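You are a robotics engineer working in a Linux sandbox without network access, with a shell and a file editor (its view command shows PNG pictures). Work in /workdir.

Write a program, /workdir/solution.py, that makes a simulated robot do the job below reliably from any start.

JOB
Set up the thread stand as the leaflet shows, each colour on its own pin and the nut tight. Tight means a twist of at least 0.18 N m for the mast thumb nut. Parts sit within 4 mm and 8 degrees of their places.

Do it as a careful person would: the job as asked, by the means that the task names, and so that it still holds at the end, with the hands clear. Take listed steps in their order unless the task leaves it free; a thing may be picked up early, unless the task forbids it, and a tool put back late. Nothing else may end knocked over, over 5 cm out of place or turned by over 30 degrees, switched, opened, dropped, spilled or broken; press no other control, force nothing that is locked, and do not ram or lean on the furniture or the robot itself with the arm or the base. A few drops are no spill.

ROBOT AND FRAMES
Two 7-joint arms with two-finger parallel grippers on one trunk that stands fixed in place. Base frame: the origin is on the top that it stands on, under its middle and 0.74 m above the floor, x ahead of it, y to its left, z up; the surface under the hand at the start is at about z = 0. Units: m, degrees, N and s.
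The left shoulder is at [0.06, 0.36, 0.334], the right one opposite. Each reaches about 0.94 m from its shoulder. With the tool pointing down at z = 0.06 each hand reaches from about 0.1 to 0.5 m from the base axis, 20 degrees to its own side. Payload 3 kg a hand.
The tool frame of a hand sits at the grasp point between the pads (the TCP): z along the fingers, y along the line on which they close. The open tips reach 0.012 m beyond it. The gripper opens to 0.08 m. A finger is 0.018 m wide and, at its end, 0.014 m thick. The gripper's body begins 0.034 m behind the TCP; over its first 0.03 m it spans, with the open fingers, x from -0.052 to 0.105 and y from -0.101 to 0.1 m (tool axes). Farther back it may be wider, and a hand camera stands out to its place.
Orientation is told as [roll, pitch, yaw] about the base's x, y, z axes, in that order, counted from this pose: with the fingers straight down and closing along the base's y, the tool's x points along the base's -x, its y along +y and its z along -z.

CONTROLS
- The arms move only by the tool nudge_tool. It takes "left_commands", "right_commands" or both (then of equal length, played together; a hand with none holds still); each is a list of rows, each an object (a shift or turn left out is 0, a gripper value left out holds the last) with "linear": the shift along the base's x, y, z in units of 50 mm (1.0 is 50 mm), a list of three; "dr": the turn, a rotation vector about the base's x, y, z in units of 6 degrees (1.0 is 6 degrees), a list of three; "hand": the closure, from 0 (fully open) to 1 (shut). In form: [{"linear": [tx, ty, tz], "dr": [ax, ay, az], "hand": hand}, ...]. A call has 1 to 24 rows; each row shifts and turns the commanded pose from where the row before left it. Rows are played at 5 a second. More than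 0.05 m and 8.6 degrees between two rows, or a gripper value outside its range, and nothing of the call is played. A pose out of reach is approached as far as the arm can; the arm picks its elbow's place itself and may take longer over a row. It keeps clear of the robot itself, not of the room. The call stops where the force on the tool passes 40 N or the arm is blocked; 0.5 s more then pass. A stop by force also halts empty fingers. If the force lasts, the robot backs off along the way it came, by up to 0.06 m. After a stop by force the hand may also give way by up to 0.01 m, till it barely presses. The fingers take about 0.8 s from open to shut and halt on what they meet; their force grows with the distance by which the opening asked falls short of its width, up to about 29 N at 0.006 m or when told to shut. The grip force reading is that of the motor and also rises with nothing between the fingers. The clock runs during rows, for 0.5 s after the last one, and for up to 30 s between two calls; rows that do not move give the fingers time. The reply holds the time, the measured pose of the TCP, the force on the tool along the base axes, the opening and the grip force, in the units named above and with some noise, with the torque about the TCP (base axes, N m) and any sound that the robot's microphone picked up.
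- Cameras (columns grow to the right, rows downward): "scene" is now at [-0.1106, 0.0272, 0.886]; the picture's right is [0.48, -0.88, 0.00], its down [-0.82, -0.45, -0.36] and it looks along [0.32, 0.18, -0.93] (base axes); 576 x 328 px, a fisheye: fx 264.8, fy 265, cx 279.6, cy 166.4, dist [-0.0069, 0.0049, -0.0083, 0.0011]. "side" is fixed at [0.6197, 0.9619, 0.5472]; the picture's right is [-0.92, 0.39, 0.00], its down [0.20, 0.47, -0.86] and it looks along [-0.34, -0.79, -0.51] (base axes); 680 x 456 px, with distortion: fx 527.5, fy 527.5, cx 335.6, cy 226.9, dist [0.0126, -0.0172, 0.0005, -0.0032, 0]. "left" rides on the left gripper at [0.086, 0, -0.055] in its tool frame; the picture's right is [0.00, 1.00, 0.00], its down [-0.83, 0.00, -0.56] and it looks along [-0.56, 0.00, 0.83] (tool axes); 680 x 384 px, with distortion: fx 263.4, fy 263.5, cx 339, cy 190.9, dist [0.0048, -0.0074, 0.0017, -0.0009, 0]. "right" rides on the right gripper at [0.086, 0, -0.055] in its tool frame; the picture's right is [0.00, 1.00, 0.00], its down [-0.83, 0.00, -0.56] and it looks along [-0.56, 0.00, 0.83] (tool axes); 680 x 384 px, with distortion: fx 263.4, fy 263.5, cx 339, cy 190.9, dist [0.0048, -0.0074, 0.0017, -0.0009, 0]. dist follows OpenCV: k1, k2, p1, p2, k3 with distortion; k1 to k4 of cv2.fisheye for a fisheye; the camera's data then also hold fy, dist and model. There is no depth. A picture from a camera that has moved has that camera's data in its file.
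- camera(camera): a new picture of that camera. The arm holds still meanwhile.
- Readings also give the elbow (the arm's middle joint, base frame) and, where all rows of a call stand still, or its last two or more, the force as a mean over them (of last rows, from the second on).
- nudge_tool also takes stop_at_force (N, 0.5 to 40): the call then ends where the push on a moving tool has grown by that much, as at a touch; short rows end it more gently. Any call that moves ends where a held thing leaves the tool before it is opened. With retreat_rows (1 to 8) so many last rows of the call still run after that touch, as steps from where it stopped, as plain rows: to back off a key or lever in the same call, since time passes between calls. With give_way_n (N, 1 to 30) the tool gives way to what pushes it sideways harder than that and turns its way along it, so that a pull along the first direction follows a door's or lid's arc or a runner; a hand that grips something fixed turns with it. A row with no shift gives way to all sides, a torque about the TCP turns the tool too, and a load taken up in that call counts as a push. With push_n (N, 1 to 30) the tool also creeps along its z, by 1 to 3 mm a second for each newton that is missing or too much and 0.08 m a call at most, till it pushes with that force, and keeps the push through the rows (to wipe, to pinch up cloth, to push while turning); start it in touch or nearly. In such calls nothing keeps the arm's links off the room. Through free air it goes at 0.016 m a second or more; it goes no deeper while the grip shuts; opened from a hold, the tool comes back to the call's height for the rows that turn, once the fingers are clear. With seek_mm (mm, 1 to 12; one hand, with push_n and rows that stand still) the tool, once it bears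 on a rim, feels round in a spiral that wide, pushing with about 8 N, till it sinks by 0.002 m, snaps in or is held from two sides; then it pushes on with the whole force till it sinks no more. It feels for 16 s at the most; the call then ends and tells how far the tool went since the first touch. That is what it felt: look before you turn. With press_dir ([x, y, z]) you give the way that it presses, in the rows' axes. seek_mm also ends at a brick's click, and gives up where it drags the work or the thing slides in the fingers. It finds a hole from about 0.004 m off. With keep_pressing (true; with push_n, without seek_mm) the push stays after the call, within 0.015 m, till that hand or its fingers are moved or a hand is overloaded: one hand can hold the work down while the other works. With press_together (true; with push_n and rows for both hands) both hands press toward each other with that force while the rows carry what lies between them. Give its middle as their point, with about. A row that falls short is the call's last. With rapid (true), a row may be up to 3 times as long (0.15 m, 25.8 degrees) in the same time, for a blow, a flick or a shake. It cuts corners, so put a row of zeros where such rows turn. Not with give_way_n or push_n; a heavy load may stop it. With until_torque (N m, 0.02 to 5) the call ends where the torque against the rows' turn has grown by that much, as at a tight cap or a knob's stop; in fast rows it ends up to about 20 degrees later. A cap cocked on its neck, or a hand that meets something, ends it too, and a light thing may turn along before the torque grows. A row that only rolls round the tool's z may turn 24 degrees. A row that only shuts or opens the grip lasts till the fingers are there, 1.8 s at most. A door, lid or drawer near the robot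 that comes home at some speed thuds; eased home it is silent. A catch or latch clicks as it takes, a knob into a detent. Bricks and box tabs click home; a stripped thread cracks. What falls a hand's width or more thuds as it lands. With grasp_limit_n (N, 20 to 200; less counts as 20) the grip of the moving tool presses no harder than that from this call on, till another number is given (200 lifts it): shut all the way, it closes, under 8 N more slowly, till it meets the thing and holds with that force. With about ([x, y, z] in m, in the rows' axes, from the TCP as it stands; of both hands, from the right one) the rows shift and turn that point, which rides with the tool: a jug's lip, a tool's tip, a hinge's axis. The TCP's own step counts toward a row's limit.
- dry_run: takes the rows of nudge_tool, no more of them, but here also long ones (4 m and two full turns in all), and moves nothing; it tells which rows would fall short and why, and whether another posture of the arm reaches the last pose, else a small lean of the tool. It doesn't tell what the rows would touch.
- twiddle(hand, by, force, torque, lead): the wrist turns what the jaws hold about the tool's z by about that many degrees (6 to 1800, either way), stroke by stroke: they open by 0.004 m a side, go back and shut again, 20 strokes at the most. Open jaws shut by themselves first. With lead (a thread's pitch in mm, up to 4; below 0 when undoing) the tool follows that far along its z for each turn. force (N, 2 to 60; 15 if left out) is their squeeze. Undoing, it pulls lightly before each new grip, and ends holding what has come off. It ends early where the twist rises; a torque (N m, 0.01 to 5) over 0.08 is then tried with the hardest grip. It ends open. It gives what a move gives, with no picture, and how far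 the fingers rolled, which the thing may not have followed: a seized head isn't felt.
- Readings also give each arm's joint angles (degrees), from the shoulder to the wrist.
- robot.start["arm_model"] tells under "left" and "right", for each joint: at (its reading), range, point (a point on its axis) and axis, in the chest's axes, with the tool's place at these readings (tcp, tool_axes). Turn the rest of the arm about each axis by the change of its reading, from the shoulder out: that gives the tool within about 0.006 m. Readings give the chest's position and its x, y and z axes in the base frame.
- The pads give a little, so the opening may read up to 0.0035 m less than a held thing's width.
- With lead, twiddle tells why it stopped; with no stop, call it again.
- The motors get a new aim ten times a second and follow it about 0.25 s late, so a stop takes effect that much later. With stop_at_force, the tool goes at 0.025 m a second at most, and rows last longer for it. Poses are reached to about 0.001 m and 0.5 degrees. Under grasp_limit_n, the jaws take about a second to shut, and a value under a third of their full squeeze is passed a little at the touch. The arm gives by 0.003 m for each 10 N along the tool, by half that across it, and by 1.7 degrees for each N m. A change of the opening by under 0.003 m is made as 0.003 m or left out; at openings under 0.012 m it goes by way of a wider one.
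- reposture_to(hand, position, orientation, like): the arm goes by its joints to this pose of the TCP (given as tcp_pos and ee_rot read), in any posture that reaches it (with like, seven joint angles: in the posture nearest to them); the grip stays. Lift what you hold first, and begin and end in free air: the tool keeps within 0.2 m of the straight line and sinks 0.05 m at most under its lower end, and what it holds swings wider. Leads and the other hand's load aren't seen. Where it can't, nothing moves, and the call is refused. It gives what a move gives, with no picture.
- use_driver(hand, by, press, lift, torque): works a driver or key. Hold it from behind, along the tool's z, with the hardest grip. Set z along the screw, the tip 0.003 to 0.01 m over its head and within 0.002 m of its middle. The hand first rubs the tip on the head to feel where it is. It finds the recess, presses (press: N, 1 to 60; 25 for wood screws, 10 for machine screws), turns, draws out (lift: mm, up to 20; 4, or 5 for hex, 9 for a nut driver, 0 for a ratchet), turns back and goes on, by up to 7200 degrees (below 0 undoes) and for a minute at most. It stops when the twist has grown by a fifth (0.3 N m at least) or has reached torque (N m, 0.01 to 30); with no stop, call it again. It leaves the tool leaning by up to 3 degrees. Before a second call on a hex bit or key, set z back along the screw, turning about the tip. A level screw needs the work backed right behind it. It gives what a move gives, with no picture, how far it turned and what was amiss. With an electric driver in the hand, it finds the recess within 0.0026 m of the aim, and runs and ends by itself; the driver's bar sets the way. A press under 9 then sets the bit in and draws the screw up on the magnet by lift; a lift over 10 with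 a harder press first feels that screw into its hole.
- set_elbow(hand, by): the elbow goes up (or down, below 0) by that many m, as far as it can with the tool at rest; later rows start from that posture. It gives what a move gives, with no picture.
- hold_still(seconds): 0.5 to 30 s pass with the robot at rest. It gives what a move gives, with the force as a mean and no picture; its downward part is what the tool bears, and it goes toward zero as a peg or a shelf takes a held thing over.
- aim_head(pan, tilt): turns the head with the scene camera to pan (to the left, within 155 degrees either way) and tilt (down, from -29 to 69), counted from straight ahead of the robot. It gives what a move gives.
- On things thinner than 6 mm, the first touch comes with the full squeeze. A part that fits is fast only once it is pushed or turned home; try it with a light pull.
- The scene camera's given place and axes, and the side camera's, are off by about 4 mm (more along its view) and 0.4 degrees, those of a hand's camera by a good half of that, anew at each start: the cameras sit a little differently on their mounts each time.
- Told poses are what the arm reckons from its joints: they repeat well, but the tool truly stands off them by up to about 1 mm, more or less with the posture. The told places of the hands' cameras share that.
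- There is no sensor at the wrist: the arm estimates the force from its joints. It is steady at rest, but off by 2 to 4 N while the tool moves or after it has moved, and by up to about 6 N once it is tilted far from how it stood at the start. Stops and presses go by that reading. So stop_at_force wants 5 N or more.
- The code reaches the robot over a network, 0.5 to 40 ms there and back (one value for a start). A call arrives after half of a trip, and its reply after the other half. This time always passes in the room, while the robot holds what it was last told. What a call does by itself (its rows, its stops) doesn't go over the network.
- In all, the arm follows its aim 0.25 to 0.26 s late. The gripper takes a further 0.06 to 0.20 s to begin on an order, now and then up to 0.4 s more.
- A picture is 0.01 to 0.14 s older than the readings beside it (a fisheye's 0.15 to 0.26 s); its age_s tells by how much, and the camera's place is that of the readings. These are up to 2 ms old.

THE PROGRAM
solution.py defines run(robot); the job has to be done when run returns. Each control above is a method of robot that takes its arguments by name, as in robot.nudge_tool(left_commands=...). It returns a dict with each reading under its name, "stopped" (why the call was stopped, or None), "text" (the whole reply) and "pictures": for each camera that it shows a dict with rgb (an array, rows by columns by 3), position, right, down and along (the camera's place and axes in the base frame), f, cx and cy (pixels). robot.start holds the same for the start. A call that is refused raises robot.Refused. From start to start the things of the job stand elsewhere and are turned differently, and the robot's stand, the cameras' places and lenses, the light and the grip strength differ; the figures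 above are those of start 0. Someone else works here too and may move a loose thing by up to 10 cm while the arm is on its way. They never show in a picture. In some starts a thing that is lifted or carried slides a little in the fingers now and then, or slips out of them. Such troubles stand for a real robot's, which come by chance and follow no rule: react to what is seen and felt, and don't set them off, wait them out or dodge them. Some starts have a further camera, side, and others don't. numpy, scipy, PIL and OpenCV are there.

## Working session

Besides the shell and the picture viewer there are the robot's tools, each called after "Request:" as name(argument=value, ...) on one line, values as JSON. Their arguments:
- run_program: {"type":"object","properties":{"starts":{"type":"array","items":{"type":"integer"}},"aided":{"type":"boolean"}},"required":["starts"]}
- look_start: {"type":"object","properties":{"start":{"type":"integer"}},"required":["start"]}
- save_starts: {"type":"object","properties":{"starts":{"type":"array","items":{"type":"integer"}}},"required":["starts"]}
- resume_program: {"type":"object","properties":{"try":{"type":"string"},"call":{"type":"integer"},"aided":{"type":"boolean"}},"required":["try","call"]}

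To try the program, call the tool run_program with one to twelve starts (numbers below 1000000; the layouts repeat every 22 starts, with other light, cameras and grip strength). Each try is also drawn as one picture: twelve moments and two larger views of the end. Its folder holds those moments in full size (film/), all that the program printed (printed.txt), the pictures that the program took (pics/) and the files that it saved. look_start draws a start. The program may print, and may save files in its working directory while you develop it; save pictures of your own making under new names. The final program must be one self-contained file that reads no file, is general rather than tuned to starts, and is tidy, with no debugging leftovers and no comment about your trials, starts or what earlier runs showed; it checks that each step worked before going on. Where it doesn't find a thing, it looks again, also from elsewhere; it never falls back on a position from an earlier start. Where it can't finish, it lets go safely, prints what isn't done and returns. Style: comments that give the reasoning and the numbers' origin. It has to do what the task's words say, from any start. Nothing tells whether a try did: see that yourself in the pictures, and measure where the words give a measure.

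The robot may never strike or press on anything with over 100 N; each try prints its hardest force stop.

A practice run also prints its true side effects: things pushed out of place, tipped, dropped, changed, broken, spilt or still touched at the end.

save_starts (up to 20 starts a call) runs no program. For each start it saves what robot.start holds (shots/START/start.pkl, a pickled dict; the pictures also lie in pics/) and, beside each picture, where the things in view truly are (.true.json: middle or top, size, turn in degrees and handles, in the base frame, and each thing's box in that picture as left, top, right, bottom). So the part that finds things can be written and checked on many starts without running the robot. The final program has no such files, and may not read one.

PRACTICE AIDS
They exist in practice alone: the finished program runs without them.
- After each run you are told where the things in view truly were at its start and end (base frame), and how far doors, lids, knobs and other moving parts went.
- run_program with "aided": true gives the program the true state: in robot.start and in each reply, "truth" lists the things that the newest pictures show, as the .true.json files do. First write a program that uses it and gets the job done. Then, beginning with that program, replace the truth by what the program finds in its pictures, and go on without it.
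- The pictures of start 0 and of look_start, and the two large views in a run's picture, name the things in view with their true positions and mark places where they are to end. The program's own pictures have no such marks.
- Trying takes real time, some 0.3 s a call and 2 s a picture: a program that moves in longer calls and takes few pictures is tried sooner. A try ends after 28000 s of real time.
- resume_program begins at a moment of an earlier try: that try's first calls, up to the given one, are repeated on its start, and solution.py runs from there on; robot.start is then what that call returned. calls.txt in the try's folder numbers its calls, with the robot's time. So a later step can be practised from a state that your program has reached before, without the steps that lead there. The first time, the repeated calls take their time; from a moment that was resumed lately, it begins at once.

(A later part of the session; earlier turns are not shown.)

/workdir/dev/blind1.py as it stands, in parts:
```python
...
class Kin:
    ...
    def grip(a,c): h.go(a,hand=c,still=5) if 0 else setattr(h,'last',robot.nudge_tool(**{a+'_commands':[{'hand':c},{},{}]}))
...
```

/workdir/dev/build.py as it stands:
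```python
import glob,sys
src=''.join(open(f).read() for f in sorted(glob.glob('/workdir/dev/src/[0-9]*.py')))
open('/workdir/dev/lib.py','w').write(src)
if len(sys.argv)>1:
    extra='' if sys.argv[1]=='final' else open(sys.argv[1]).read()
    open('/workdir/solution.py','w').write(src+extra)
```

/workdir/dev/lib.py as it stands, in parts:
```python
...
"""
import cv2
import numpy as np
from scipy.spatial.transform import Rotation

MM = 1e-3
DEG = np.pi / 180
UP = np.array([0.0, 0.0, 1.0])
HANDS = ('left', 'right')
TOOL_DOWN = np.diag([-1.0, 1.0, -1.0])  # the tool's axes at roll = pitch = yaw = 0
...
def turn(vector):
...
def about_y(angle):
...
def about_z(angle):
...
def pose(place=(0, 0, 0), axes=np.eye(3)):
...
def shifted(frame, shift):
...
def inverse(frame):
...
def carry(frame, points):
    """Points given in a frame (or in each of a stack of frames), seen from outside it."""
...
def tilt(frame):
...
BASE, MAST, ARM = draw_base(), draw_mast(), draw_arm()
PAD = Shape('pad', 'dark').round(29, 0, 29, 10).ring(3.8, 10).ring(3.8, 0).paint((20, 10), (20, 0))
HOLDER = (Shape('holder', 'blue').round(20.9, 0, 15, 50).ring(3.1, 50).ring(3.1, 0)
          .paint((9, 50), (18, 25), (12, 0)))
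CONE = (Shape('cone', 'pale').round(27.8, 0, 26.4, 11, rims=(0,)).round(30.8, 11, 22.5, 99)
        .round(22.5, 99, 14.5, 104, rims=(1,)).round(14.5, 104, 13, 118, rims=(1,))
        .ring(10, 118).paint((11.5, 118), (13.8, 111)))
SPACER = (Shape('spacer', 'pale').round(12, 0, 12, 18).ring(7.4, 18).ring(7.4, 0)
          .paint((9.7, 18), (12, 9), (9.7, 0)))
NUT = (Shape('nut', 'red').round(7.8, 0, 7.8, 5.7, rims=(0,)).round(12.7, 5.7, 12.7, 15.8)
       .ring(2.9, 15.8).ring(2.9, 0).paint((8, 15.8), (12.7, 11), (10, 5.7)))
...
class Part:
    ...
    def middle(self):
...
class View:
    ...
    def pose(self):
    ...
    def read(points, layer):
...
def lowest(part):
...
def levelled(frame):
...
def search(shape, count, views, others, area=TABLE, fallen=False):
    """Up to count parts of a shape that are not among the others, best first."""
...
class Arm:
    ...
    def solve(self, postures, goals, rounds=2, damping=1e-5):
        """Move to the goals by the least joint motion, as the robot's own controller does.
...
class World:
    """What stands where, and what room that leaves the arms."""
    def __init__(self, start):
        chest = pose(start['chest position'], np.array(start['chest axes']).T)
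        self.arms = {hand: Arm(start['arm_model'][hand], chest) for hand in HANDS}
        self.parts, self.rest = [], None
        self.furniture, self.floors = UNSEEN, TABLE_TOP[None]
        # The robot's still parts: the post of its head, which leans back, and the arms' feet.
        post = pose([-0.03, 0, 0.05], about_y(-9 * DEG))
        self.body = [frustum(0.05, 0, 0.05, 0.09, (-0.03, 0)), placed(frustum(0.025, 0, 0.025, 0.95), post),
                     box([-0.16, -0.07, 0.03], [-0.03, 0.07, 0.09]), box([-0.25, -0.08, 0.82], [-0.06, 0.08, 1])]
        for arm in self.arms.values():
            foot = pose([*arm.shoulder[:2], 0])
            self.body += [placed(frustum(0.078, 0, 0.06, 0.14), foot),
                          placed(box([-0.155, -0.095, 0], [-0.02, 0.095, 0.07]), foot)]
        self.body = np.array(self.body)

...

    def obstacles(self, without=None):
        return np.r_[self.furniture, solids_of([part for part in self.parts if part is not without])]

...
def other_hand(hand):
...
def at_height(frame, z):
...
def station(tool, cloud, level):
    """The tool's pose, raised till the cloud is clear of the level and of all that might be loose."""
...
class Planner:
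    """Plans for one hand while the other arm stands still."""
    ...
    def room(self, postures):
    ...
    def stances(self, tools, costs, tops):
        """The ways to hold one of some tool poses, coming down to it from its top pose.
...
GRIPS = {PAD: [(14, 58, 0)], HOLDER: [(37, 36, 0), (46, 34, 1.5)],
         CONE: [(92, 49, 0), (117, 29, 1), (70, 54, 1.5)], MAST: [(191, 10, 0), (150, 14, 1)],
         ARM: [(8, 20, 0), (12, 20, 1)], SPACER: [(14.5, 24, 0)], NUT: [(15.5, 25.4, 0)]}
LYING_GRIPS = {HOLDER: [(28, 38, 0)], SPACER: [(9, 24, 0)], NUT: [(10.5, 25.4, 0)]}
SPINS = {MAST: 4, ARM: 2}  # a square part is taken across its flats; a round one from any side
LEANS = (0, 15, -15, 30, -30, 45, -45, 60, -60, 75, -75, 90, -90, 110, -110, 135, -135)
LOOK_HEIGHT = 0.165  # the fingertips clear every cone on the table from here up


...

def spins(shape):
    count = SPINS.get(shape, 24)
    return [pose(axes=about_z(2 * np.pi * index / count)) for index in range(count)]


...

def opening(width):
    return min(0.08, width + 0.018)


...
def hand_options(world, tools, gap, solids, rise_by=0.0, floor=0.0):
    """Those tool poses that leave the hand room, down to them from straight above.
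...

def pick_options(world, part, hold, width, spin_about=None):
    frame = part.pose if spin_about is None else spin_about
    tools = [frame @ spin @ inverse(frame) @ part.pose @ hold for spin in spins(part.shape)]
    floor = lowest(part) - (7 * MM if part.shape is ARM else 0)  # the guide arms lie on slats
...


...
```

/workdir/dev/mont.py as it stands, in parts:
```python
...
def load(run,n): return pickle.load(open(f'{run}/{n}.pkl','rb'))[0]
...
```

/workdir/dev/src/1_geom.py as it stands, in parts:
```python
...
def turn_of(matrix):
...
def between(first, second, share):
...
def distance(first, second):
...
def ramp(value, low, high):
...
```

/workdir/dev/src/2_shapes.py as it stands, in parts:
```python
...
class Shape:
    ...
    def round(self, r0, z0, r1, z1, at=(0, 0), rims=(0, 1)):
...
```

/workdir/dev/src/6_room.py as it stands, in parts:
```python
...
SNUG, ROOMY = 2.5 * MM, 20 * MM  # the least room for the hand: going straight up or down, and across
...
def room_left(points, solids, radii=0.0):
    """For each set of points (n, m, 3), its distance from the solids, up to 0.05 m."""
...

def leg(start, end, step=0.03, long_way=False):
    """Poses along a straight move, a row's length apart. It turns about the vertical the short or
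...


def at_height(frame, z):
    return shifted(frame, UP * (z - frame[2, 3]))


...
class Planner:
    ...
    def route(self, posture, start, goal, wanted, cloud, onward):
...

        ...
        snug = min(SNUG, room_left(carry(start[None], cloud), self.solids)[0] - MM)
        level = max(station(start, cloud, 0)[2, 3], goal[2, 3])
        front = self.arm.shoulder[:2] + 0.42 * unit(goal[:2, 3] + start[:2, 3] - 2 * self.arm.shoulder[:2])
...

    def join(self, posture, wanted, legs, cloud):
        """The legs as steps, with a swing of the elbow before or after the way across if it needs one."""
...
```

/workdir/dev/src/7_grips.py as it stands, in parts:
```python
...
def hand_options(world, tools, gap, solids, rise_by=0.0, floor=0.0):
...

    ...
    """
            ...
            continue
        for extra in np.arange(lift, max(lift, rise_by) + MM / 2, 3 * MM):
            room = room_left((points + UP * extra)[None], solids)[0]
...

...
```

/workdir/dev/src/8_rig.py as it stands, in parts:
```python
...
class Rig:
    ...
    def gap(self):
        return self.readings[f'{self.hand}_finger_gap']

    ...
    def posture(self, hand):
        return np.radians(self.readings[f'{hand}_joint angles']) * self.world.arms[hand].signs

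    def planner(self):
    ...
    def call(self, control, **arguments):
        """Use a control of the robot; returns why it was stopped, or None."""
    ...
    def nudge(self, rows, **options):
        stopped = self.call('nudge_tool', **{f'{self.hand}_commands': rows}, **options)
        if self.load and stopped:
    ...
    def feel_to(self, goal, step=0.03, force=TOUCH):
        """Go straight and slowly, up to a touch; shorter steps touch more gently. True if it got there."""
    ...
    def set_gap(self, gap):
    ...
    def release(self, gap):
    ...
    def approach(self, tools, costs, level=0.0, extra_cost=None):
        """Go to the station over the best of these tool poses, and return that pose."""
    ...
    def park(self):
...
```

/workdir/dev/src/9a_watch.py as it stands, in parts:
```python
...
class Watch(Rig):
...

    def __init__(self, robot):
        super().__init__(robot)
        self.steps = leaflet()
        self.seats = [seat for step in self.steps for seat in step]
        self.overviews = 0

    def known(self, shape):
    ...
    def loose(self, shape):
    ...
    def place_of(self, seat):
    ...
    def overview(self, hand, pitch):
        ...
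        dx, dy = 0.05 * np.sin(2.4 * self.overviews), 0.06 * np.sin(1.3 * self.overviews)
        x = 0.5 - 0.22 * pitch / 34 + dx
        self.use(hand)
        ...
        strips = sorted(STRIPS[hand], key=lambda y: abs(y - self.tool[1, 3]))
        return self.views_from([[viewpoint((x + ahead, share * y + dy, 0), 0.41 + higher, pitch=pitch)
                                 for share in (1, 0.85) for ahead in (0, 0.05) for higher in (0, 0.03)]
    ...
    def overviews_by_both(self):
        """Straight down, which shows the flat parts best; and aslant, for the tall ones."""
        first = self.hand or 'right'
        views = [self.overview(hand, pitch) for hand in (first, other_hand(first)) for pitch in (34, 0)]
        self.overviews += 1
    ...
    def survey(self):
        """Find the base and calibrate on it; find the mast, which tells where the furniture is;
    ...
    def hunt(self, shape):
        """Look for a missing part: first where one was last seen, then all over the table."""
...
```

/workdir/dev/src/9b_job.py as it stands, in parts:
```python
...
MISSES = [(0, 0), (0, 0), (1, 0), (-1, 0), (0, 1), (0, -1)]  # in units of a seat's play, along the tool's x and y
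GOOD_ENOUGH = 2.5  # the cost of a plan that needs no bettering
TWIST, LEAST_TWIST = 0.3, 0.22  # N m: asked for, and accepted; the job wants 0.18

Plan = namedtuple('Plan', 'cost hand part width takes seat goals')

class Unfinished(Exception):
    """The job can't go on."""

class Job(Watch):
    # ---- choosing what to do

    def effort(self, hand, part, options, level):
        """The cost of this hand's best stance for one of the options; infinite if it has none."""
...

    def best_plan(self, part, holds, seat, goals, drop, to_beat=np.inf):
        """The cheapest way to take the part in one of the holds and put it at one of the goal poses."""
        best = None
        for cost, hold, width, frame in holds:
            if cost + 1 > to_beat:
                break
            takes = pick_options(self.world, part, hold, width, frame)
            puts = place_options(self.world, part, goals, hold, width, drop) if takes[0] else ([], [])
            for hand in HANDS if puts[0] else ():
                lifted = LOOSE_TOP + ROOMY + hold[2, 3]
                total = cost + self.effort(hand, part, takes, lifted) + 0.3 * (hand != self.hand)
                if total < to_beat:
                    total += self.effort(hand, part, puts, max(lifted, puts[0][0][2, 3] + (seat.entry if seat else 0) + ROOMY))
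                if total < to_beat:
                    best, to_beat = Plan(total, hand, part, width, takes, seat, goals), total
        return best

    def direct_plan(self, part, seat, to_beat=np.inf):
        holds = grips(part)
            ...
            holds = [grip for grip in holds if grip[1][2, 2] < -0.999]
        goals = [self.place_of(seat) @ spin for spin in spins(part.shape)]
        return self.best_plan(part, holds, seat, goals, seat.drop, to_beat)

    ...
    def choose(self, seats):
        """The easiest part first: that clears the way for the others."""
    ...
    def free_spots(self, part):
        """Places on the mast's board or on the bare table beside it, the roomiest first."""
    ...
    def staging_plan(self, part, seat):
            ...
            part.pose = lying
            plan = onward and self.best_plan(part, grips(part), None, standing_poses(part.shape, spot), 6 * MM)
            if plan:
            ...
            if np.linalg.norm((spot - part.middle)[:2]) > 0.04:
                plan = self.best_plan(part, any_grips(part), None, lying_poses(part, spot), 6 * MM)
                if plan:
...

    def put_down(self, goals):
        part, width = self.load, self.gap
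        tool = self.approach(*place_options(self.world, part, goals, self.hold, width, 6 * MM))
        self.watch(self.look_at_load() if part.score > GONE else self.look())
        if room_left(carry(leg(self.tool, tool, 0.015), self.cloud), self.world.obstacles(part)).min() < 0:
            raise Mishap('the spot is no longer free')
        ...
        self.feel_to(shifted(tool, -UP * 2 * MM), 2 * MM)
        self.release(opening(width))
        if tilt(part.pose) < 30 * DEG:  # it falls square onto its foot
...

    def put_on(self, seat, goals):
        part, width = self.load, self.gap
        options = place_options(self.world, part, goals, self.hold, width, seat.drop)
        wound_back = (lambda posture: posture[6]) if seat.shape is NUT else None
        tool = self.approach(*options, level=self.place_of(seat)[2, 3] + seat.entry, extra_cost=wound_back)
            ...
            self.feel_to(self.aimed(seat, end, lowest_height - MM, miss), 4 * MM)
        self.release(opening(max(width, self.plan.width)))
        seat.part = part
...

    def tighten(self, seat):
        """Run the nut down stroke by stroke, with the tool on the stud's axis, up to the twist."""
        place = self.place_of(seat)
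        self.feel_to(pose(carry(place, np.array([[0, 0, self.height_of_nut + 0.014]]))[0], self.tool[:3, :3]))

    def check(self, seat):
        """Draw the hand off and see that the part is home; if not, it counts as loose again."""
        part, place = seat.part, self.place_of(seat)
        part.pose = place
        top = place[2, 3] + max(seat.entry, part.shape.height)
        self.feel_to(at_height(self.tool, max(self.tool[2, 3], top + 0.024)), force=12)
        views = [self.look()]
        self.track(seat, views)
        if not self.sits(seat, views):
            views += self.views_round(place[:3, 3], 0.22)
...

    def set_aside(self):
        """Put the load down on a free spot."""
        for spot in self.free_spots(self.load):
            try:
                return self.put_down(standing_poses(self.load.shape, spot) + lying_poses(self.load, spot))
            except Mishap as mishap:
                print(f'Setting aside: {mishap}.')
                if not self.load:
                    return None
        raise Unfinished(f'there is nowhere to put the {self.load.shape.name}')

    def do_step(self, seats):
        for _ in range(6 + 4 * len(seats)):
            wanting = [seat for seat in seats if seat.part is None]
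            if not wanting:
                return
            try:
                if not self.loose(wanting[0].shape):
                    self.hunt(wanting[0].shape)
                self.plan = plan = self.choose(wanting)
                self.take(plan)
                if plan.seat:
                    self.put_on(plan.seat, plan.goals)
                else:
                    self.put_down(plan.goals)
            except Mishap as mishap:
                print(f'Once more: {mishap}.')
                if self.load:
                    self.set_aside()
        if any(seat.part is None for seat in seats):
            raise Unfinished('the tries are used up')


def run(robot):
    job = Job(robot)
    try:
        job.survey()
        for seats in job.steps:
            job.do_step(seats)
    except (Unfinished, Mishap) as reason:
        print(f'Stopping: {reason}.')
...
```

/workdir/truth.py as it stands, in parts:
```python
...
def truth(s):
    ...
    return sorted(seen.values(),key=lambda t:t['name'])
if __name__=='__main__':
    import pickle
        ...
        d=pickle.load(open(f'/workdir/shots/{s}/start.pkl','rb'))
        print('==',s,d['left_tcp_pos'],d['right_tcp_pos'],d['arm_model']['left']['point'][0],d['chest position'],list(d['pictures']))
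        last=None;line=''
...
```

```bash
cd /workdir && python3 - <<'E'
def sub(p,a,b,n=1):
    s=open(p).read(); assert a in s,(p,a); open(p,'w').write(s.replace(a,b,n))
sub('dev/src/1_geom.py','''import cv2
import numpy as np
''','''from collections import namedtuple

import cv2
import numpy as np
from scipy.optimize import linear_sum_assignment
''')
sub('dev/src/6_room.py','''        self.parts, self.rest = [], None
''','''        self.parts, self.rest, self.last_seen = [], None, {}
''')
sub('dev/src/6_room.py','''    def obstacles(self''','''    def forget(self, part):
        self.parts.remove(part)
        self.last_seen[part.shape] = part.middle

    def obstacles(self''')
p='dev/src/7_grips.py';s=open(p).read()
a=s.index('def spins(');b=s.index('def opening(')
s=s[:a]+'''def spins(count):
    return [pose(axes=about_z(2 * np.pi * index / count)) for index in range(count)]


def grips(part):
    """For each grip: its cost, the tool's pose in the part's frame, the part's width there,
    and the tool poses that take the part so."""
    upright = tilt(part.pose) < 40 * DEG
    table = GRIPS[part.shape] if upright else LYING_GRIPS.get(part.shape, GRIPS[part.shape])
    holds = [(cost + abs(abs(lean) - (0 if upright else 45)) / 15,
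              pose(UP * height * MM, about_y(lean * DEG) @ TOOL_DOWN), width * MM)
             for height, width, cost in table for lean in LEANS if abs(lean) <= 60 or not upright]
    return [(cost, hold, width, [part.pose @ spin @ hold for spin in spins(SPINS.get(part.shape, 24))])
            for cost, hold, width in sorted(holds, key=lambda grip: grip[0])]


def any_grips(part):
    """The same for a small part that is only to be moved, taken however it lies."""
    holds = []
    for lean in LEANS[:5]:
        for spin in spins(12):
            tool = pose(part.middle) @ spin @ pose(axes=about_y(lean * DEG) @ TOOL_DOWN)
            hold = inverse(part.pose) @ tool
            width = np.ptp(part.shape.bulk @ hold[:3, 1])
            if width < 0.062 and not 0.3 < abs(hold[2, 1]) < 0.95:  # askew, it would twist in the jaws
                holds.append((abs(lean) / 15, hold, width, [tool]))
    return holds


def standing_poses(spot):
    return [pose(spot) @ spin for spin in spins(12)]


def lying_poses(part, spot):
    """The part at the spot as it lies now, facing any way."""
    lying = shifted(part.pose, -np.r_[part.middle[:2], lowest(part)])
    return [frame @ lying for frame in standing_poses(spot)]


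'''+s[b:]
a=s.index('def pick_options(')
s=s[:a]+'''def pick_options(world, part, tools, width):
    floor = lowest(part) - (7 * MM if part.shape is ARM else 0)  # the guide arms lie on slats
    return hand_options(world, tools, opening(width), world.obstacles(), floor=max(floor, 0))


def place_options(world, part, goals, hold, width, drop, tips=(0,)):
    """Tool poses that put the part, held so, at one of the goal poses; or tipped by one of some
    angles, from which it falls square by itself."""
    tools, costs, solids = [], [], world.obstacles(part)
    for tip in tips:
        tipped = pose(axes=turn(hold[:3, 1] * tip * DEG))
        tipped = shifted(tipped, -UP * carry(tipped, part.shape.bulk)[:, 2].min() * (tip != 0))
        found = hand_options(world, [goal @ tipped @ hold for goal in goals], opening(width), solids, rise_by=drop)
        tools, costs = tools + found[0], costs + [cost + abs(tip) / 8 for cost in found[1]]
    return tools, costs


'''
s=s.replace("LOOK_HEIGHT = 0.165  # the fingertips clear every cone on the table from here up\n",
"TIPS = {shape: (0, 10, -10, 20, -20) for shape in (HOLDER, SPACER, NUT)}  # these topple only beyond 38 degrees\n")
open(p,'w').write(s)

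p='dev/src/9b_job.py'
sub(p,'''    def best_plan(self, part, holds, seat, goals, drop, to_beat=np.inf):
        """The cheapest way to take the part in one of the holds and put it at one of the goal poses."""
        best = None
        for cost, hold, width, frame in holds:
            if cost + 1 > to_beat:
                break
            takes = pick_options(self.world, part, hold, width, frame)
            puts = place_options(self.world, part, goals, hold, width, drop) if takes[0] else ([], [])
''','''    def best_plan(self, part, holds, seat, goals, tips=(0,), to_beat=np.inf):
        """The cheapest way to take the part in one of the holds and put it at one of the goal poses."""
        best, drop = None, seat.drop if seat else LET_FALL
        for cost, hold, width, tools in holds:
            if cost + 1 > to_beat:
                break
            takes = pick_options(self.world, part, tools, width)
            puts = place_options(self.world, part, goals, hold, width, drop, tips) if takes[0] else ([], [])
''')
sub(p,"Plan(total, hand, part, width, takes, seat, goals), total","Plan(total, hand, part, width, takes, seat, goals, tips), total")
sub(p,"takes seat goals')","takes seat goals tips')")
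sub(p,"GOOD_ENOUGH =","LET_FALL = 6 * MM  # the most that a part is let fall onto the table\nGOOD_ENOUGH =")
sub(p,'''spins(part.shape)]
        return self.best_plan(part, holds, seat, goals, seat.drop, to_beat)''','''spins(SPINS.get(part.shape, 24))]
        return self.best_plan(part, holds, seat, goals, to_beat=to_beat)''')
sub(p,"standing_poses(part.shape, spot), 6 * MM)","standing_poses(spot), TIPS.get(part.shape, (0,)))")
sub(p,"lying_poses(part, spot), 6 * MM)","lying_poses(part, spot))")
sub(p,'''    def put_down(self, goals):
        part, width = self.load, self.gap
        tool = self.approach(*place_options(self.world, part, goals, self.hold, width, 6 * MM))
        self.watch(self.look_at_load() if part.score > GONE else self.look())
''','''    def put_down(self, goals, tips):
        part, width = self.load, self.gap
        tool = self.approach(*place_options(self.world, part, goals, self.hold, width, LET_FALL, tips))
        view = self.look()
        view.screens = np.r_[view.screens, part.solids()]
        self.watch(view)
''')
sub(p,'''    def put_on(self, seat, goals):
        part, width = self.load, self.gap
        options = place_options(self.world, part, goals, self.hold, width, seat.drop)
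''','''    def put_on(self, seat, width):
        part = self.load
        options = place_options(self.world, part, self.poses_on(seat), self.hold, width, seat.drop)
''')
sub(p,'''        goals = [self.place_of(seat) @ spin for spin in spins(SPINS.get(part.shape, 24))]
        return self.best_plan(part, holds, seat, goals, to_beat=to_beat)''','''        return self.best_plan(part, holds, seat, self.poses_on(seat), to_beat=to_beat)''')
sub(p,'''    def direct_plan(''','''    def poses_on(self, seat):
        return [self.place_of(seat) @ spin for spin in spins(SPINS.get(seat.shape, 24))]

    def direct_plan(''')
sub(p,"self.release(opening(max(width, self.plan.width)))","self.release(opening(width))")
s=open(p).read()
a=s.index('    def tighten(');b=s.index('    def check(')
s=s[:a]+'''    def tighten(self, seat):
        """Run the nut down stroke by stroke, with the tool on the stud's axis, up to the twist."""
        place = self.place_of(seat)
        height = (inverse(place) @ seat.part.pose)[2, 3] + GRIPS[NUT][0][0] * MM
        self.feel_to(pose(place[:3, 3] + height * place[:3, 2], self.tool[:3, :3]))
        for _ in range(8):  # a call makes about 2.5 turns, and the stud has 6 left
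            stopped = self.call('twiddle', hand=self.hand, by=1800, lead=1.0, torque=TWIST) or ''
            slipping = re.search(r'at about ([0-9.]+) N m', stopped)
            self.tight = 'rose to the torque' in stopped or bool(slipping) and float(slipping[1]) >= LEAST_TWIST
            if self.tight or 'nothing' in stopped:
                break
        self.set_gap(0.05)

'''+s[b:]
s=s.replace("self.put_down(standing_poses(self.load.shape, spot) + lying_poses(self.load, spot))","self.put_down(*((standing_poses(spot), TIPS.get(part.shape, (0,))) if stand\n                                           else (lying_poses(part, spot), (0,))))")
a=s.index('    def set_aside(')
s=s[:a]+'''    def set_aside(self):
        """Put the load down on a free spot: standing if the grip allows it, or else as it hangs."""
        part = self.load
        spots = self.free_spots(part)
        for goals, tips in ([(standing_poses(spot), TIPS.get(part.shape, (0,))) for spot in spots]
                            + [(lying_poses(part, spot), (0,)) for spot in spots]):
            try:
                self.put_down(goals, tips)
            except Mishap as mishap:
                print(f'Elsewhere: {mishap}.')
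            if not self.load:
                return
        raise Unfinished(f'there is nowhere to put the {part.shape.name}')

    def deliver(self, plan):
        for tries_left in (2, 1, 0):
            try:
                return self.put_on(plan.seat, plan.width) if plan.seat else self.put_down(plan.goals, plan.tips)
            except Mishap as mishap:
                if not self.load or not tries_left:
                    raise
                print(f'Once more: {mishap}.')
        return None

    def do_step(self, seats):
        for _ in range(6 + 4 * len(seats)):
            wanting = [seat for seat in seats if seat.part is None]
            if not wanting:
                return
            try:
                if not self.loose(wanting[0].shape):
                    self.hunt(wanting[0].shape)
                plan = self.choose(wanting)
                self.take(plan)
                self.deliver(plan)
            except Mishap as mishap:
                print(f'Once more: {mishap}.')
                if self.load:
                    self.set_aside()
        if any(seat.part is None for seat in seats):
            raise Unfinished('the tries are used up')

    def do(self):
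        self.survey()
        for seats in self.steps:
            self.do_step(seats)


def run(robot):
    job = Job(robot)
    try:
        job.do()
    except (Unfinished, Mishap) as reason:
        print(f'Stopping: {reason}.')
    job.park()
'''
s=s.replace('''class Job(Watch):
''','''class Job(Watch):
    tight = False

''')
open(p,'w').write(s)
sub('dev/src/1_geom.py','from collections','import re\nfrom collections')
E
python3 dev/build.py && cd dev && python3 -c "import lib" && cat > fake.py <<'E'
"""Kinematic stand-in for the robot + perfect perception: tests planning only."""
from tools import *
import lib
from truth import truth
SH={s.name:s for s in (BASE,MAST,ARM,PAD,HOLDER,CONE,SPACER,NUT)}
class Fake:
    class Refused(Exception): pass
    def __init__(s,n):
        s.start=pickle.load(open(f'/workdir/shots/{n}/start.pkl','rb'));s.w=World(s.start);s.r=dict(s.start);s.log=[]
        s.q={h:np.radians(s.r[h+'_joint angles'])*s.w.arms[h].signs for h in HANDS};s.nsw=0;s.calls=0
    def tool(s,h): return pose(s.r[h+'_tcp_pos'],Rotation.from_euler('xyz',s.r[h+'_ee_rot'],degrees=True).as_matrix()@TOOL_DOWN)
    def put(s,h,T):
        s.r=dict(s.r);s.r['stopped']=None;s.r[h+'_tcp_pos']=T[:3,3];s.r[h+'_ee_rot']=Rotation.from_matrix(T[:3,:3]@TOOL_DOWN).as_euler('xyz',degrees=True)
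        s.r[h+'_joint angles']=np.degrees(s.q[h]*s.w.arms[h].signs);s.calls+=1;return s.r
    def nudge_tool(s,**k):
        h='left' if 'left_commands' in k else 'right';T=s.tool(h);rows=k[h+'_commands'];assert len(rows)<=24
        for r in rows:
            d=np.array(r.get('linear',[0,0,0]))*.05;w=np.array(r.get('dr',[0,0,0]))*6*DEG
            assert np.linalg.norm(d)<=.05 and (np.linalg.norm(w)<8.6*DEG or 'push_n' in k),r
            T=pose(T[:3,3]+d,turn(w)@T[:3,:3]);q,ok=s.w.arms[h].solve(s.q[h][None],T,rounds=4);s.q[h]=q[0]
            if not ok[0]: print('   !! unreachable',h,T[:3,3]*1e3,np.degrees(q[0]))
            if 'hand' in r: s.r=dict(s.r);s.r[h+'_finger_gap']=.08*(1-r['hand']) if r['hand']<1 else s.width
        return s.put(h,T)
    def hold_still(s,seconds): return s.r
    def twiddle(s,**k): return dict(s.r,stopped='rose to the torque')
    def dry_run(s,**k): return {'text':'ok'}
    def reposture_to(s,hand,position,orientation,like):
        s.q[hand]=np.radians(like)*s.w.arms[hand].signs;s.nsw+=1;return s.put(hand,s.tool(hand))
class FJ(Job):
    def __init__(s,n):
        super().__init__(Fake(n));s.lay=[Part(SH[a],p) for a,p in pickle.load(open(f'/tmp/lay{n%22}.pkl','rb')) if a!='mast']
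        m=[t for t in truth(n%22) if 'mast' in t['name']][0];s.lay.append(Part(MAST,pose([*m['centre'][:2],.008],about_z(m['yaw']*DEG))))
        for p in s.lay:
            p.score=1
            if tilt(p.pose)<14*DEG: p.pose=levelled(p.pose)
        s.line=''
    def look(s):
        class V: camera=s.cameras[s.hand];screens=np.zeros((0,18,4))
        return V()
    def find(s,shape,views,area=None):
        if not s.known(shape): s.world.parts+=[p for p in s.lay if p.shape is shape]
    def calibrate(s,v): pass
    def watch(s,v): pass
    def track(s,a,b): pass
    def look_at_load(s): return s.look()
    def sits(s,a,b): return True
    def take(s,plan):
        s.robot.width=plan.width;t=time.process_time();n=s.robot.nsw
        super().take(plan)
        s.line+=f" {plan.part.shape.name[:3]}{'' if plan.seat else '*'}{plan.hand[0].upper()}{plan.cost:.1f}"+(f"/{(180-tilt(s.hold)/DEG):.0f}" if tilt(s.hold)<177*DEG else '')
lib.settle=lambda *a,**k:(1,1)
import builtins
lib.print=lambda t:None if t.endswith('is on.') else builtins.print('  ',t)
if __name__=='__main__':
  for n in map(int,sys.argv[1:]):
    t=time.process_time();j=FJ(n)
    try: j.do();j.park()
    except (Mishap,Unfinished) as e: print('  FAIL',e)
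    print(n,j.line,'| swings',j.robot.nsw,'calls',j.robot.calls,f'{time.process_time()-t:.0f}s',flush=True)
E
OMP_NUM_THREADS=1 python3 fake.py 0
```

```text
   A picture is left out: the right arm finds no way there
   A picture is left out: the right arm finds no way there
   A picture is left out: the right arm finds no way there
   Once more: the left arm finds no way there.
   Once more: the left arm finds no way there.
   Once more: the left arm finds no way there.
   Once more: the left arm finds no way there.
   Once more: the left arm finds no way there.
   Once more: the left arm finds no way there.
   Once more: the left arm finds no way there.
   Once more: the left arm finds no way there.
   Once more: the left arm finds no way there.
   Once more: the left arm finds no way there.
   Once more: the left arm finds no way there.
   Once more: the left arm finds no way there.
   Once more: the left arm finds no way there.
   Once more: the left arm finds no way there.
   Once more: the left arm finds no way there.
   Once more: the left arm finds no way there.
   Once more: the left arm finds no way there.
   Once more: the left arm finds no way there.
   Once more: the left arm finds no way there.
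  FAIL the tries are used up
0  padR3.1 padR3.3 padR3.5 | swings 12 calls 85 114s
```

```bash
cd /workdir/dev && cat > t9.py <<'E'
from fake import *
n=int(sys.argv[1]);j=FJ(n)
old=Rig.approach
def ap(s,tools,costs,level=0.0,extra_cost=None):
    pl,cl=s.planner(),s.cloud;tops=[station(t,cl,level) for t in tools];st=pl.stances(tools,costs,tops)
    t=time.process_time()
    try:
        r=old(s,tools,costs,level,extra_cost);print('ok',s.hand,len(tools),len(st),r[:3,3]*1e3,np.degrees(s.posture(s.hand)),'room %.0f'%(pl.room(s.posture(s.hand)[None])[0]*1e3),'cost %.1f'%st[0][0],s.robot.nsw,'%.1fs'%(time.process_time()-t));return r
    except Mishap:
        print('NO',s.hand,len(tools),len(st),tools[0][:3,3]*1e3 if len(tools) else '',np.degrees(s.posture(s.hand)),[(round(c,1),np.degrees(q)) for c,i,q in st[:2]])
        pickle.dump((s.world,s.hand,s.posture(s.hand),s.posture(other_hand(s.hand)),s.tool,tools,tops,st,cl,s.load),open('/tmp/no.pkl','wb'))
        if len(sys.argv)>2 and (s.world.rest or sys.argv[2]=='0'): raise SystemExit
        raise
Rig.approach=ap
j.do()
E
OMP_NUM_THREADS=1 python3 t9.py 0 1
```

```text
ok left 8 38 [380. 500. 300.] [  5.9 -35.3  17.4 155.9  11.6  58.7  14.1] room 28 cost 0.1 0 0.1s
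NO right 8 0 [320.5 -20.  316.3] [ 22.2   6.4   4.8 117.7  -0.6  55.9  27.4] []
   A picture is left out: the right arm finds no way there
NO right 8 9 [ 320.5 -220.   316.3] [ 22.2   6.4   4.8 117.7  -0.6  55.9  27.4] [(np.float64(0.2), array([-18.7, -28.2,  35.6, 142.1,  20.9,  96.5,   4.5])), (np.float64(0.4), array([-34.7, -35.6,  49. , 141.3,  26.5, 100.7,  -3.5]))]
   A picture is left out: the right arm finds no way there
NO right 8 18 [ 320.5 -420.   316.3] [ 22.2   6.4   4.8 117.7  -0.6  55.9  27.4] [(np.float64(0.2), array([ 28. , -32. , -33.7, 145.3, -15. ,  97.3,   6.6])), (np.float64(0.4), array([ 45. , -40.5, -47.9, 144.5, -21.4, 101.1,  16.5]))]
   A picture is left out: the right arm finds no way there
ok right 8 28 [356.7 -20.  284.9] [ 32.9 -13.7  15.7 140.6   4.6  52.6  45.3] room 28 cost 0.0 0 0.1s
ok right 8 36 [ 356.7 -220.   284.9] [ 24.6 -37.2   0.6 160.8   0.5  56.4  24.9] room 28 cost 0.3 0 0.1s
ok right 8 40 [ 356.7 -420.   284.9] [  7.  -45.3 -19.  164.1 -15.4  60.5   1.2] room 28 cost 0.5 0 0.1s
ok right 8 34 [ 380. -500.  300.] [-23.6 -33.8  -0.  156.1  -0.   57.7 -23.6] room 28 cost 0.1 2 0.1s
ok left 8 13 [320.5 520.  316.3] [  7.2 -22.1  14.7 141.7  16.1  92.7  15.2] room 13 cost 0.2 2 0.0s
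ok left 8 16 [320.5 300.  316.3] [ 28.  -32.  -33.7 145.3 -15.   97.3   6.6] room 23 cost 0.2 4 0.1s
ok left 8 1 [320.5  80.  346.3] [ 23.2 -22.2 -53.9 128.1 -30.9  98.8 -19.1] room -2 cost 2.8 4 0.0s
ok left 8 25 [356.7  80.  284.9] [ -1.4 -27.4 -40.9 147.4 -21.4  56.  -26.6] room 28 cost 0.2 5 0.1s
ok left 8 40 [356.7 300.  284.9] [  5.4 -44.9 -17.3 164.2 -14.   60.2   0. ] room 28 cost 0.5 5 0.1s
ok left 8 40 [356.7 520.  284.9] [ 24.2 -35.3   4.2 159.4   2.9  55.9  26. ] room 28 cost 0.3 5 0.1s
ok left 12 40 [318.3 106.3 196.4] [ 12.3 -35.3 -62.6 158.8 -43.4  48.4 -73.2] room 28 cost 0.6 5 0.1s
ok left 12 35 [318.3 199.6 196.4] [ -9.1 -33.8 -28.3 170.7 -23.1  42.2  44.3] room 28 cost 1.0 5 0.1s
ok left 8 40 [380. 500. 300.] [ 30.8 -34.1  -7.  156.1  -4.6  57.9  27.4] room 28 cost 0.1 5 0.1s
ok right 12 40 [318.3 106.3 196.4] [ 61.    8.4   0.  129.8   0.   41.8   1. ] room 28 cost 0.0 8 0.1s
ok right 12 26 [304.  187.5 196.4] [ 74.   18.3  -8.4 115.5   3.6  46.4 103.5] room 28 cost 0.8 8 0.1s
ok right 18 39 [251.8 -99.4  22. ] [ 65.9 -19.8 -14.9 169.4 -10.   30.2 105.4] room 28 cost 1.1 8 0.1s
ok right 24 38 [285.7 209.4  65.4] [ 72.2  23.2  -4.  113.3   2.3  43.6  50.4] room 28 cost 2.6 9 0.1s
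ok right 10 40 [339.1 -15.   22. ] [ 64.3   0.1 -13.2 148.    0.1  31.8  51.1] room 28 cost 1.3 9 0.1s
ok right 24 40 [288.8  93.4  58.7] [ 71.9   8.4  -8.6 135.7   2.1  36.   45.2] room 28 cost 3.0 9 0.1s
ok right 24 40 [227.6  -9.9  22. ] [ 72.8  -8.3  -8.8 158.2  -2.5  30.   51.3] room 28 cost 1.4 9 0.1s
ok right 24 40 [401.7 212.4  76.9] [ 73.8  32.4 -16.7  99.4  11.6  49.9 110.6] room 28 cost 2.5 9 0.1s
ok right 8 39 [ 380. -500.  300.] [-21.5 -33.9  -2.1 156.1  -1.4  57.7 -22.5] room 28 cost 0.1 12 0.3s
NO left 13 15 [ 137.  -189.6   16. ] [ 30.8 -34.1  -7.  156.1  -4.6  57.9  27.4] [(np.float64(1.2), array([-77.9,  12.2,  -4.2, 136.6,  -4.3,  16.4,  12.1])), (np.float64(1.3), array([-71.6,  12.5, -10.4, 135.7, -11.7,  18.6,  34.2]))]
```

```bash
cd /workdir/dev && cat > t10.py <<'E'
from fake import *
w,hand,q,idle,tool,tools,tops,st,cl,load=pickle.load(open('/tmp/no.pkl','rb'))
pl=Planner(w,hand,idle,load)
def trace(q,poses):
    for g in poses:
        a,ok=pl.arm.solve(q[None],g,rounds=3);q=a[0];print('  ',g[:3,3]*1e3,np.degrees(q),ok[0],'%.0f'%(pl.room(a)[0]*1e3))
    return q
c,i,want=st[0];top=tops[i];print(top,np.degrees(want))
print('fwd');trace(q,leg(tool,at_height(top,tool[2,3]))[::2])
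print('back');trace(want,np.r_[leg(top,at_height(top,tool[2,3])),leg(at_height(top,tool[2,3]),tool)[::2]])
E
python3 t10.py
```

```text
[[-0.   1.   0.   0.1]
 [ 1.   0.  -0.3 -0.2]
 [-0.3 -0.  -1.   0.2]
 [ 0.   0.   0.   1. ]] [-77.9  12.2  -4.2 136.6  -4.3  16.4  12.1]
fwd
   [370.3 472.4 300. ] [ 28.  -38.8  -7.9 159.3  -6.1  58.8  28.6] True 28
   [350.8 417.2 300. ] [ 21.7 -47.9 -10.2 164.7  -9.5  61.5  29.9] True 28
   [331.4 362.1 300. ] [ 14.  -56.  -13.2 168.6 -13.5  64.6  29.9] True 28
   [312.  306.9 300. ] [  5.5 -62.1 -17.1 170.8 -18.1  67.2  28.6] True 28
   [292.5 251.7 300. ] [ -3.2 -65.  -21.7 171.4 -23.1  68.2  26.7] False 28
   [273.1 196.6 300. ] [-10.9 -64.4 -26.9 170.3 -28.2  67.1  25.1] True 28
   [253.6 141.4 300. ] [-16.9 -60.8 -32.2 167.7 -32.8  64.2  24.3] True 28
   [234.2  86.2 300. ] [-20.7 -55.1 -37.5 163.8 -36.5  60.2  24.5] True 28
   [214.8  31.1 300. ] [-22.3 -48.3 -42.8 158.7 -38.8  55.8  25.5] True 28
   [195.3 -24.1 300. ] [-21.9 -40.8 -48.3 152.8 -39.5  51.4  26.8] True 28
   [175.9 -79.3 300. ] [-19.6 -32.8 -54.6 146.1 -38.   47.1  27.9] True 28
   [ 156.4 -134.4  300. ] [-14.7 -23.9 -62.7 138.8 -33.6  43.1  28. ] True 28
   [ 137.  -189.6  300. ] [ -4.  -12.6 -76.5 130.9 -23.2  39.1  24.6] True 3
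back
   [ 137.  -189.6  189.6] [-77.9   8.6  -4.1 136.3  -4.3  20.3  11.9] True 19
   [ 137.  -189.6  217.2] [-77.8   5.2  -4.1 135.7  -4.2  24.3  11.7] True 6
   [ 137.  -189.6  244.8] [-77.8   2.2  -4.  134.8  -4.1  28.3  11.5] True -2
   [ 137.  -189.6  272.4] [-77.8  -0.6  -4.  133.4  -4.   32.4  11.3] True -3
   [ 137.  -189.6  300. ] [-77.7  -3.   -4.  131.8  -3.9  36.4  11.1] True 3
   [ 146.7 -162.   300. ] [-76.9  -7.1  -3.4 136.3  -3.2  36.5   8.4] True 27
   [ 166.2 -106.8  300. ] [-74.8 -15.3  -2.3 144.5  -1.8  37.6   3.4] True 28
   [185.6 -51.7 300. ] [-71.9 -23.8  -1.2 151.9  -0.4  39.9  -0.8] True 28
   [205.    3.5 300. ] [-68.2 -32.5   0.2 158.3   1.   43.4  -3.9] True 28
   [224.5  58.7 300. ] [-63.5 -41.3   2.  163.7   2.7  48.   -6. ] True 28
   [243.9 113.8 300. ] [-57.7 -49.7   4.5 167.9   5.   53.5  -6.8] True 28
   [263.4 169.  300. ] [-50.5 -57.    7.9 170.7   8.1  59.   -6.4] True 28
   [282.8 224.2 300. ] [-42.4 -61.8  12.  172.   11.8  63.7  -4.9] False 28
   [302.2 279.3 300. ] [-34.1 -63.3  16.8 171.6  16.1  66.6  -2.8] False 28
   [321.7 334.5 300. ] [-26.6 -61.3  21.9 169.6  20.3  67.4  -0.9] True 28
   [341.1 389.7 300. ] [-20.8 -56.4  27.1 166.   24.   66.7   0.3] True 28
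   [360.6 444.8 300. ] [-17.2 -49.8  32.3 161.   26.4  65.2   0.9] True 28
   [380. 500. 300.] [-15.6 -42.1  37.5 154.8  27.1  63.6   1.2] True 28
```

```bash
cd /workdir && cat > dev/ed.py <<'E'
def sub(p,a,b,n=1):
    p='/workdir/dev/src/'+p;s=open(p).read(); assert a in s,(p,a); open(p,'w').write(s.replace(a,b,n))
def cut(p,a,b,new):
    p='/workdir/dev/src/'+p;s=open(p).read(); i=s.index(a);j=s.index(b,i+1) if b else len(s); open(p,'w').write(s[:i]+new+s[j:])
E
cd dev && python3 - <<'E'
from ed import *
cut('6_room.py','def leg(','def at_height(','''def blend(start, end, rows, long_way=False):
    """Poses from start to end, in that many rows at least. They turn about the vertical the short or
    the long way round, so that what the hand holds stays upright and the wrist stays in its range."""
    swing = end[:3, :3] @ start[:3, :3].T
    twist = np.arctan2(swing[1, 0] - swing[0, 1], swing[0, 0] + swing[1, 1])
    twist -= 2 * np.pi * np.sign(twist) * long_way
    untwisted = pose(end[:3, 3], about_z(-twist) @ end[:3, :3])
    lean = np.linalg.norm(turn_of(untwisted[:3, :3] @ start[:3, :3].T))
    count = int(np.ceil(max(rows, np.hypot(twist, lean) / (7.5 * DEG), 1)))
    shares = np.arange(1, count + 1) / count
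    poses = np.array([between(start, untwisted, share) for share in shares])
    poses[:, :3, :3] = turn(np.outer(shares * twist, UP)) @ poses[:, :3, :3]
    return poses


def leg(start, end, step=STEP):
    return blend(start, end, distance(start, end) / step)


def arc(start, end, centre, bulge, long_way):
    """A move round the shoulder, since the arm can't fold far enough for many a straight one."""
    ends = np.array([start[:2, 3], end[:2, 3]]) - centre[:2]
    radii, bearings = np.hypot(*ends.T), np.arctan2(ends[:, 1], ends[:, 0])
    length = np.linalg.norm([np.ptp(radii) + 3 * abs(bulge), np.ptp(bearings) * (radii.max() + abs(bulge)),
                             end[2, 3] - start[2, 3]])
    poses = blend(start, end, length / STEP, long_way)
    shares = np.arange(1, len(poses) + 1) / len(poses)
    radius, bearing = np.interp(shares, (0, 1), radii) + bulge * np.sin(np.pi * shares), np.interp(shares, (0, 1), bearings)
    poses[:, :2, 3] = centre[:2] + radius[:, None] * np.c_[np.cos(bearing), np.sin(bearing)]
    return poses


''')
sub('6_room.py','''- paths

''','''- paths

STEP = 0.03  # a row's length in free air, for 0.15 m/s


''')
cut('6_room.py','        level = max(station(start','    def join(','''        clear = station(start, cloud, 0)[2, 3]
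        lower = min(clear, goal[2, 3])
        for bulge in (0, 0.08, -0.08):
            for height in np.r_[lower, np.arange(lower + 0.04, 0.47, 0.04)]:
                high, over = at_height(start, max(height, clear)), at_height(goal, max(height, goal[2, 3]))
                rise, fall = leg(start, high), leg(over, goal)
                if room_left(carry(np.r_[rise, fall], cloud), self.solids).min() < snug:
                    break
                for long_way in (False, True):
                    across = arc(high, over, self.arm.shoulder, bulge, long_way)
                    steps = self.join(posture, wanted, (rise, across, fall, leg(goal, onward)), cloud)
                    if steps:
                        return steps
        return None

''')
cut('7_grips.py','        for extra in np.arange(lift','def pick_options','''        best = np.inf, 0
        for extra in np.arange(lift, max(lift, rise_by) + MM / 2, 2 * MM):
            if extra / (30 * MM) > best[0]:
                break
            room = room_left((points + UP * extra)[None], solids)[0]
            if room > SNUG:
                best = min(best, (3 * ramp(room, 7 * MM, SNUG) + extra / (30 * MM), extra))
        if best[0] < np.inf:
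            room = room_left(points + UP * (best[1] + np.array([0.015, 0.04, 0.08]))[:, None, None], solids).min()
            if room > SNUG:
                options.append(shifted(tool, UP * best[1]))
                costs.append(best[0] + 2 * ramp(room, 12 * MM, SNUG) + lift / (3 * MM))
    return options, costs


''')
sub('9a_watch.py','''        x = 0.5 - 0.22 * pitch / 34 + dx''','''        x = 0.5 - 0.18 * pitch / 20 + dx''')
sub('9a_watch.py',"0.41 + higher","0.41 - pitch * MM + higher")
sub('9a_watch.py',"for pitch in (34, 0)]","for pitch in (20, 0)]")
sub('9a_watch.py',"Straight down, which","Steeply down, which")
sub('9b_job.py','''                total = cost + self.effort(hand, part, takes, lifted) + 0.3 * (hand != self.hand)
''','''                way = part, hand, round(cost, 2), width
                total = cost + 1.5 * self.tried[way] + 0.3 * (hand != self.hand) + self.effort(hand, part, takes, lifted)
''')
sub('9b_job.py',"Plan(total, hand,","Plan(total, way, hand,")
sub('9b_job.py',"'cost hand part","'cost way hand part")
sub('9b_job.py','''                plan = self.choose(wanting)
''','''                plan = self.choose(wanting)
                self.tried[plan.way] += 1
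''')
sub('9b_job.py','''    tight = False
''','''    def __init__(self, robot):
        super().__init__(robot)
        self.tried = Counter()  # a way that has failed gives way to others
        self.tight = False
''')
sub('1_geom.py','import namedtuple','import Counter, namedtuple')
E
python3 build.py; OMP_NUM_THREADS=1 python3 t9.py 0 1
```

```text
ok left 8 38 [380. 500. 300.] [  6.7 -35.2  16.6 155.9  11.1  58.7  14.5] room 28 cost 0.1 0 0.1s
ok right 8 28 [287.6 -20.  297.3] [ 33.8 -14.6  15.3 137.8  19.7  71.1  39.3] room 28 cost 0.0 0 0.2s
ok right 8 33 [ 287.6 -220.   297.3] [ 24.1 -38.    1.4 157.    9.3  79.4  21.8] room 28 cost 0.2 0 0.1s
ok right 8 38 [ 287.6 -420.   297.3] [  6.7 -45.6 -17.  159.9 -13.2  85.    0.3] room 28 cost 0.3 0 0.1s
ok right 8 40 [ 356.7 -420.   284.9] [  7.2 -45.3 -19.1 164.1 -15.5  60.5   1.3] room 28 cost 0.5 0 0.1s
ok right 8 36 [ 356.7 -220.   284.9] [ 25.1 -37.2   0.1 160.8   0.1  56.4  25.2] room 28 cost 0.3 0 0.1s
ok right 8 28 [356.7 -20.  284.9] [ 33.5 -13.6  15.1 140.6   4.4  52.6  45.5] room 28 cost 0.0 0 0.1s
ok right 8 34 [ 380. -500.  300.] [-18.2 -34.   -5.4 156.1  -3.5  57.8 -20.7] room 28 cost 0.1 1 0.1s
ok left 8 38 [287.6 520.  297.3] [ 11.7 -37.4  15.9 155.3  17.4  80.5  17. ] room 28 cost 0.1 1 0.1s
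ok left 8 40 [287.6 300.  297.3] [ -6.2 -43.9  -5.  160.2  -6.6  83.4  -7.3] room 28 cost 0.3 1 0.1s
ok left 8 25 [287.6  80.  297.3] [-18.3 -24.  -24.3 144.6 -23.   74.9 -29.9] room 28 cost 0.3 1 0.1s
ok left 8 25 [356.7  80.  284.9] [-14.3 -23.7 -28.5 147.8 -13.7  54.1 -32.6] room 28 cost 0.2 1 0.1s
ok left 8 40 [356.7 300.  284.9] [ -4.4 -43.5  -7.3 164.4  -5.9  59.   -6.7] room 28 cost 0.5 1 0.1s
ok left 8 40 [356.7 520.  284.9] [ 13.9 -36.3  14.7 159.2  10.3  56.5  20. ] room 28 cost 0.3 1 0.1s
ok left 12 40 [318.3 106.3 196.4] [ -8.7 -23.3 -39.7 160.8 -23.2  39.9 -87.7] room 28 cost 0.6 1 0.1s
ok left 12 35 [318.3 199.6 196.4] [-10.8 -33.3 -26.2 170.8 -21.4  41.8  43.1] room 28 cost 1.0 2 0.1s
ok left 8 40 [380. 500. 300.] [ 31.  -34.1  -7.2 156.1  -4.8  57.9  27.5] room 28 cost 0.1 2 0.1s
ok right 12 40 [318.3 106.3 196.4] [ 61.    8.4   0.  129.8   0.   41.8   1. ] room 28 cost 0.0 4 0.2s
ok right 12 26 [304.  187.5 196.4] [ 74.1  18.3  -8.5 115.5   3.7  46.4 103.5] room 28 cost 0.8 4 0.1s
ok right 18 38 [251.8 -99.4  22. ] [ 65.3 -19.7 -14.2 169.4  -9.5  30.1 105.1] room 28 cost 1.6 4 0.1s
ok right 24 33 [285.7 209.4  61.4] [ 90.   25.  -22.7 113.   13.5  44.5  13. ] room 18 cost 1.1 4 0.1s
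ok right 10 40 [339.1 -15.   22. ] [ 51.    0.1  -0.  148.    0.   31.8  36.1] room 28 cost 1.6 6 0.1s
ok right 24 40 [288.8  93.4  61.7] [ 57.1   8.4   6.  135.7  -1.5  36.   32.8] room 28 cost 1.0 6 0.1s
ok right 24 40 [227.6  -9.9  22. ] [ 57.6  -8.2   7.2 158.2   2.1  30.   33. ] room 28 cost 1.7 6 0.1s
ok right 24 40 [401.7 212.4  61.9] [55.7 31.3  3.9 99.6 -2.7 49.2 74.3] room 28 cost 1.0 6 0.1s
ok right 8 39 [ 380. -500.  300.] [-23.6 -33.8  -0.  156.1  -0.   57.7 -23.6] room 28 cost 0.1 8 1.1s
ok left 13 15 [ 137.  -189.6   16. ] [-71.6  12.5 -10.4 135.7 -11.7  18.6  34.2] room 28 cost 1.7 10 0.1s
ok left 22 39 [404.8  96.5  61.5] [-49.5  -4.6  12.1 159.3  -3.6  10.3   9.6] room 28 cost 1.1 10 0.1s
ok left 8 40 [380. 500. 300.] [ 23.6 -33.8   0.  156.1   0.   57.7  23.6] room 28 cost 0.1 12 0.1s
ok right 14 39 [414.1 -89.7  44.3] [ 34.6   0.3   2.7 147.7  -0.   31.9 -52.6] room 28 cost 1.5 13 0.1s
ok right 24 33 [285.7 209.4  61.1] [ 52.8  21.9  16.5 112.7  -8.4  46.5 -47.6] room 28 cost 0.0 13 0.1s
ok right 20 40 [419.   -9.1  44.4] [ 38.1   8.2   6.1 136.9  -1.5  34.9 -44.6] room 25 cost 0.2 13 0.1s
ok right 24 40 [288.8  93.4  61.1] [ 47.4   6.2  15.7 135.2  -2.7  38.8 -41.4] room 28 cost 0.0 13 0.1s
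ok right 7 8 [484.6 -59.4  43.7] [ 82.1  15.6 -46.1 132.8  18.5  37.7 -22.8] room 26 cost 1.0 16 0.1s
ok right 24 40 [401.7 212.4  61.1] [ 59.2  29.5   0.   99.2   0.   51.2 -32.4] room 28 cost 0.0 18 0.1s
   Once more: no way is found to take a holder.
   Once more: no way is found to take a holder.
   Once more: no way is found to take a holder.
   Once more: no way is found to take a holder.
   Once more: no way is found to take a holder.
   Once more: no way is found to take a holder.
   Once more: no way is found to take a holder.
   Once more: no way is found to take a holder.
   Once more: no way is found to take a holder.
   Once more: no way is found to take a holder.
   Once more: no way is found to take a holder.
   Once more: no way is found to take a holder.
   Once more: no way is found to take a holder.
   Once more: no way is found to take a holder.
   Once more: no way is found to take a holder.
   Once more: no way is found to take a holder.
   Once more: no way is found to take a holder.
   Once more: no way is found to take a holder.
   Once more: no way is found to take a holder.Traceback (most recent call last):
  File "/workdir/dev/t9.py", line 15, in <module>
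    j.do()
    ~~~~^^
  File "/workdir/dev/lib.py", line 1862, in do
    self.do_step(seats)
    ~~~~~~~~~~~~^^^^^^^
  File "/workdir/dev/lib.py", line 1857, in do_step
    raise Unfinished('the tries are used up')
lib.Unfinished: the tries are used up
```

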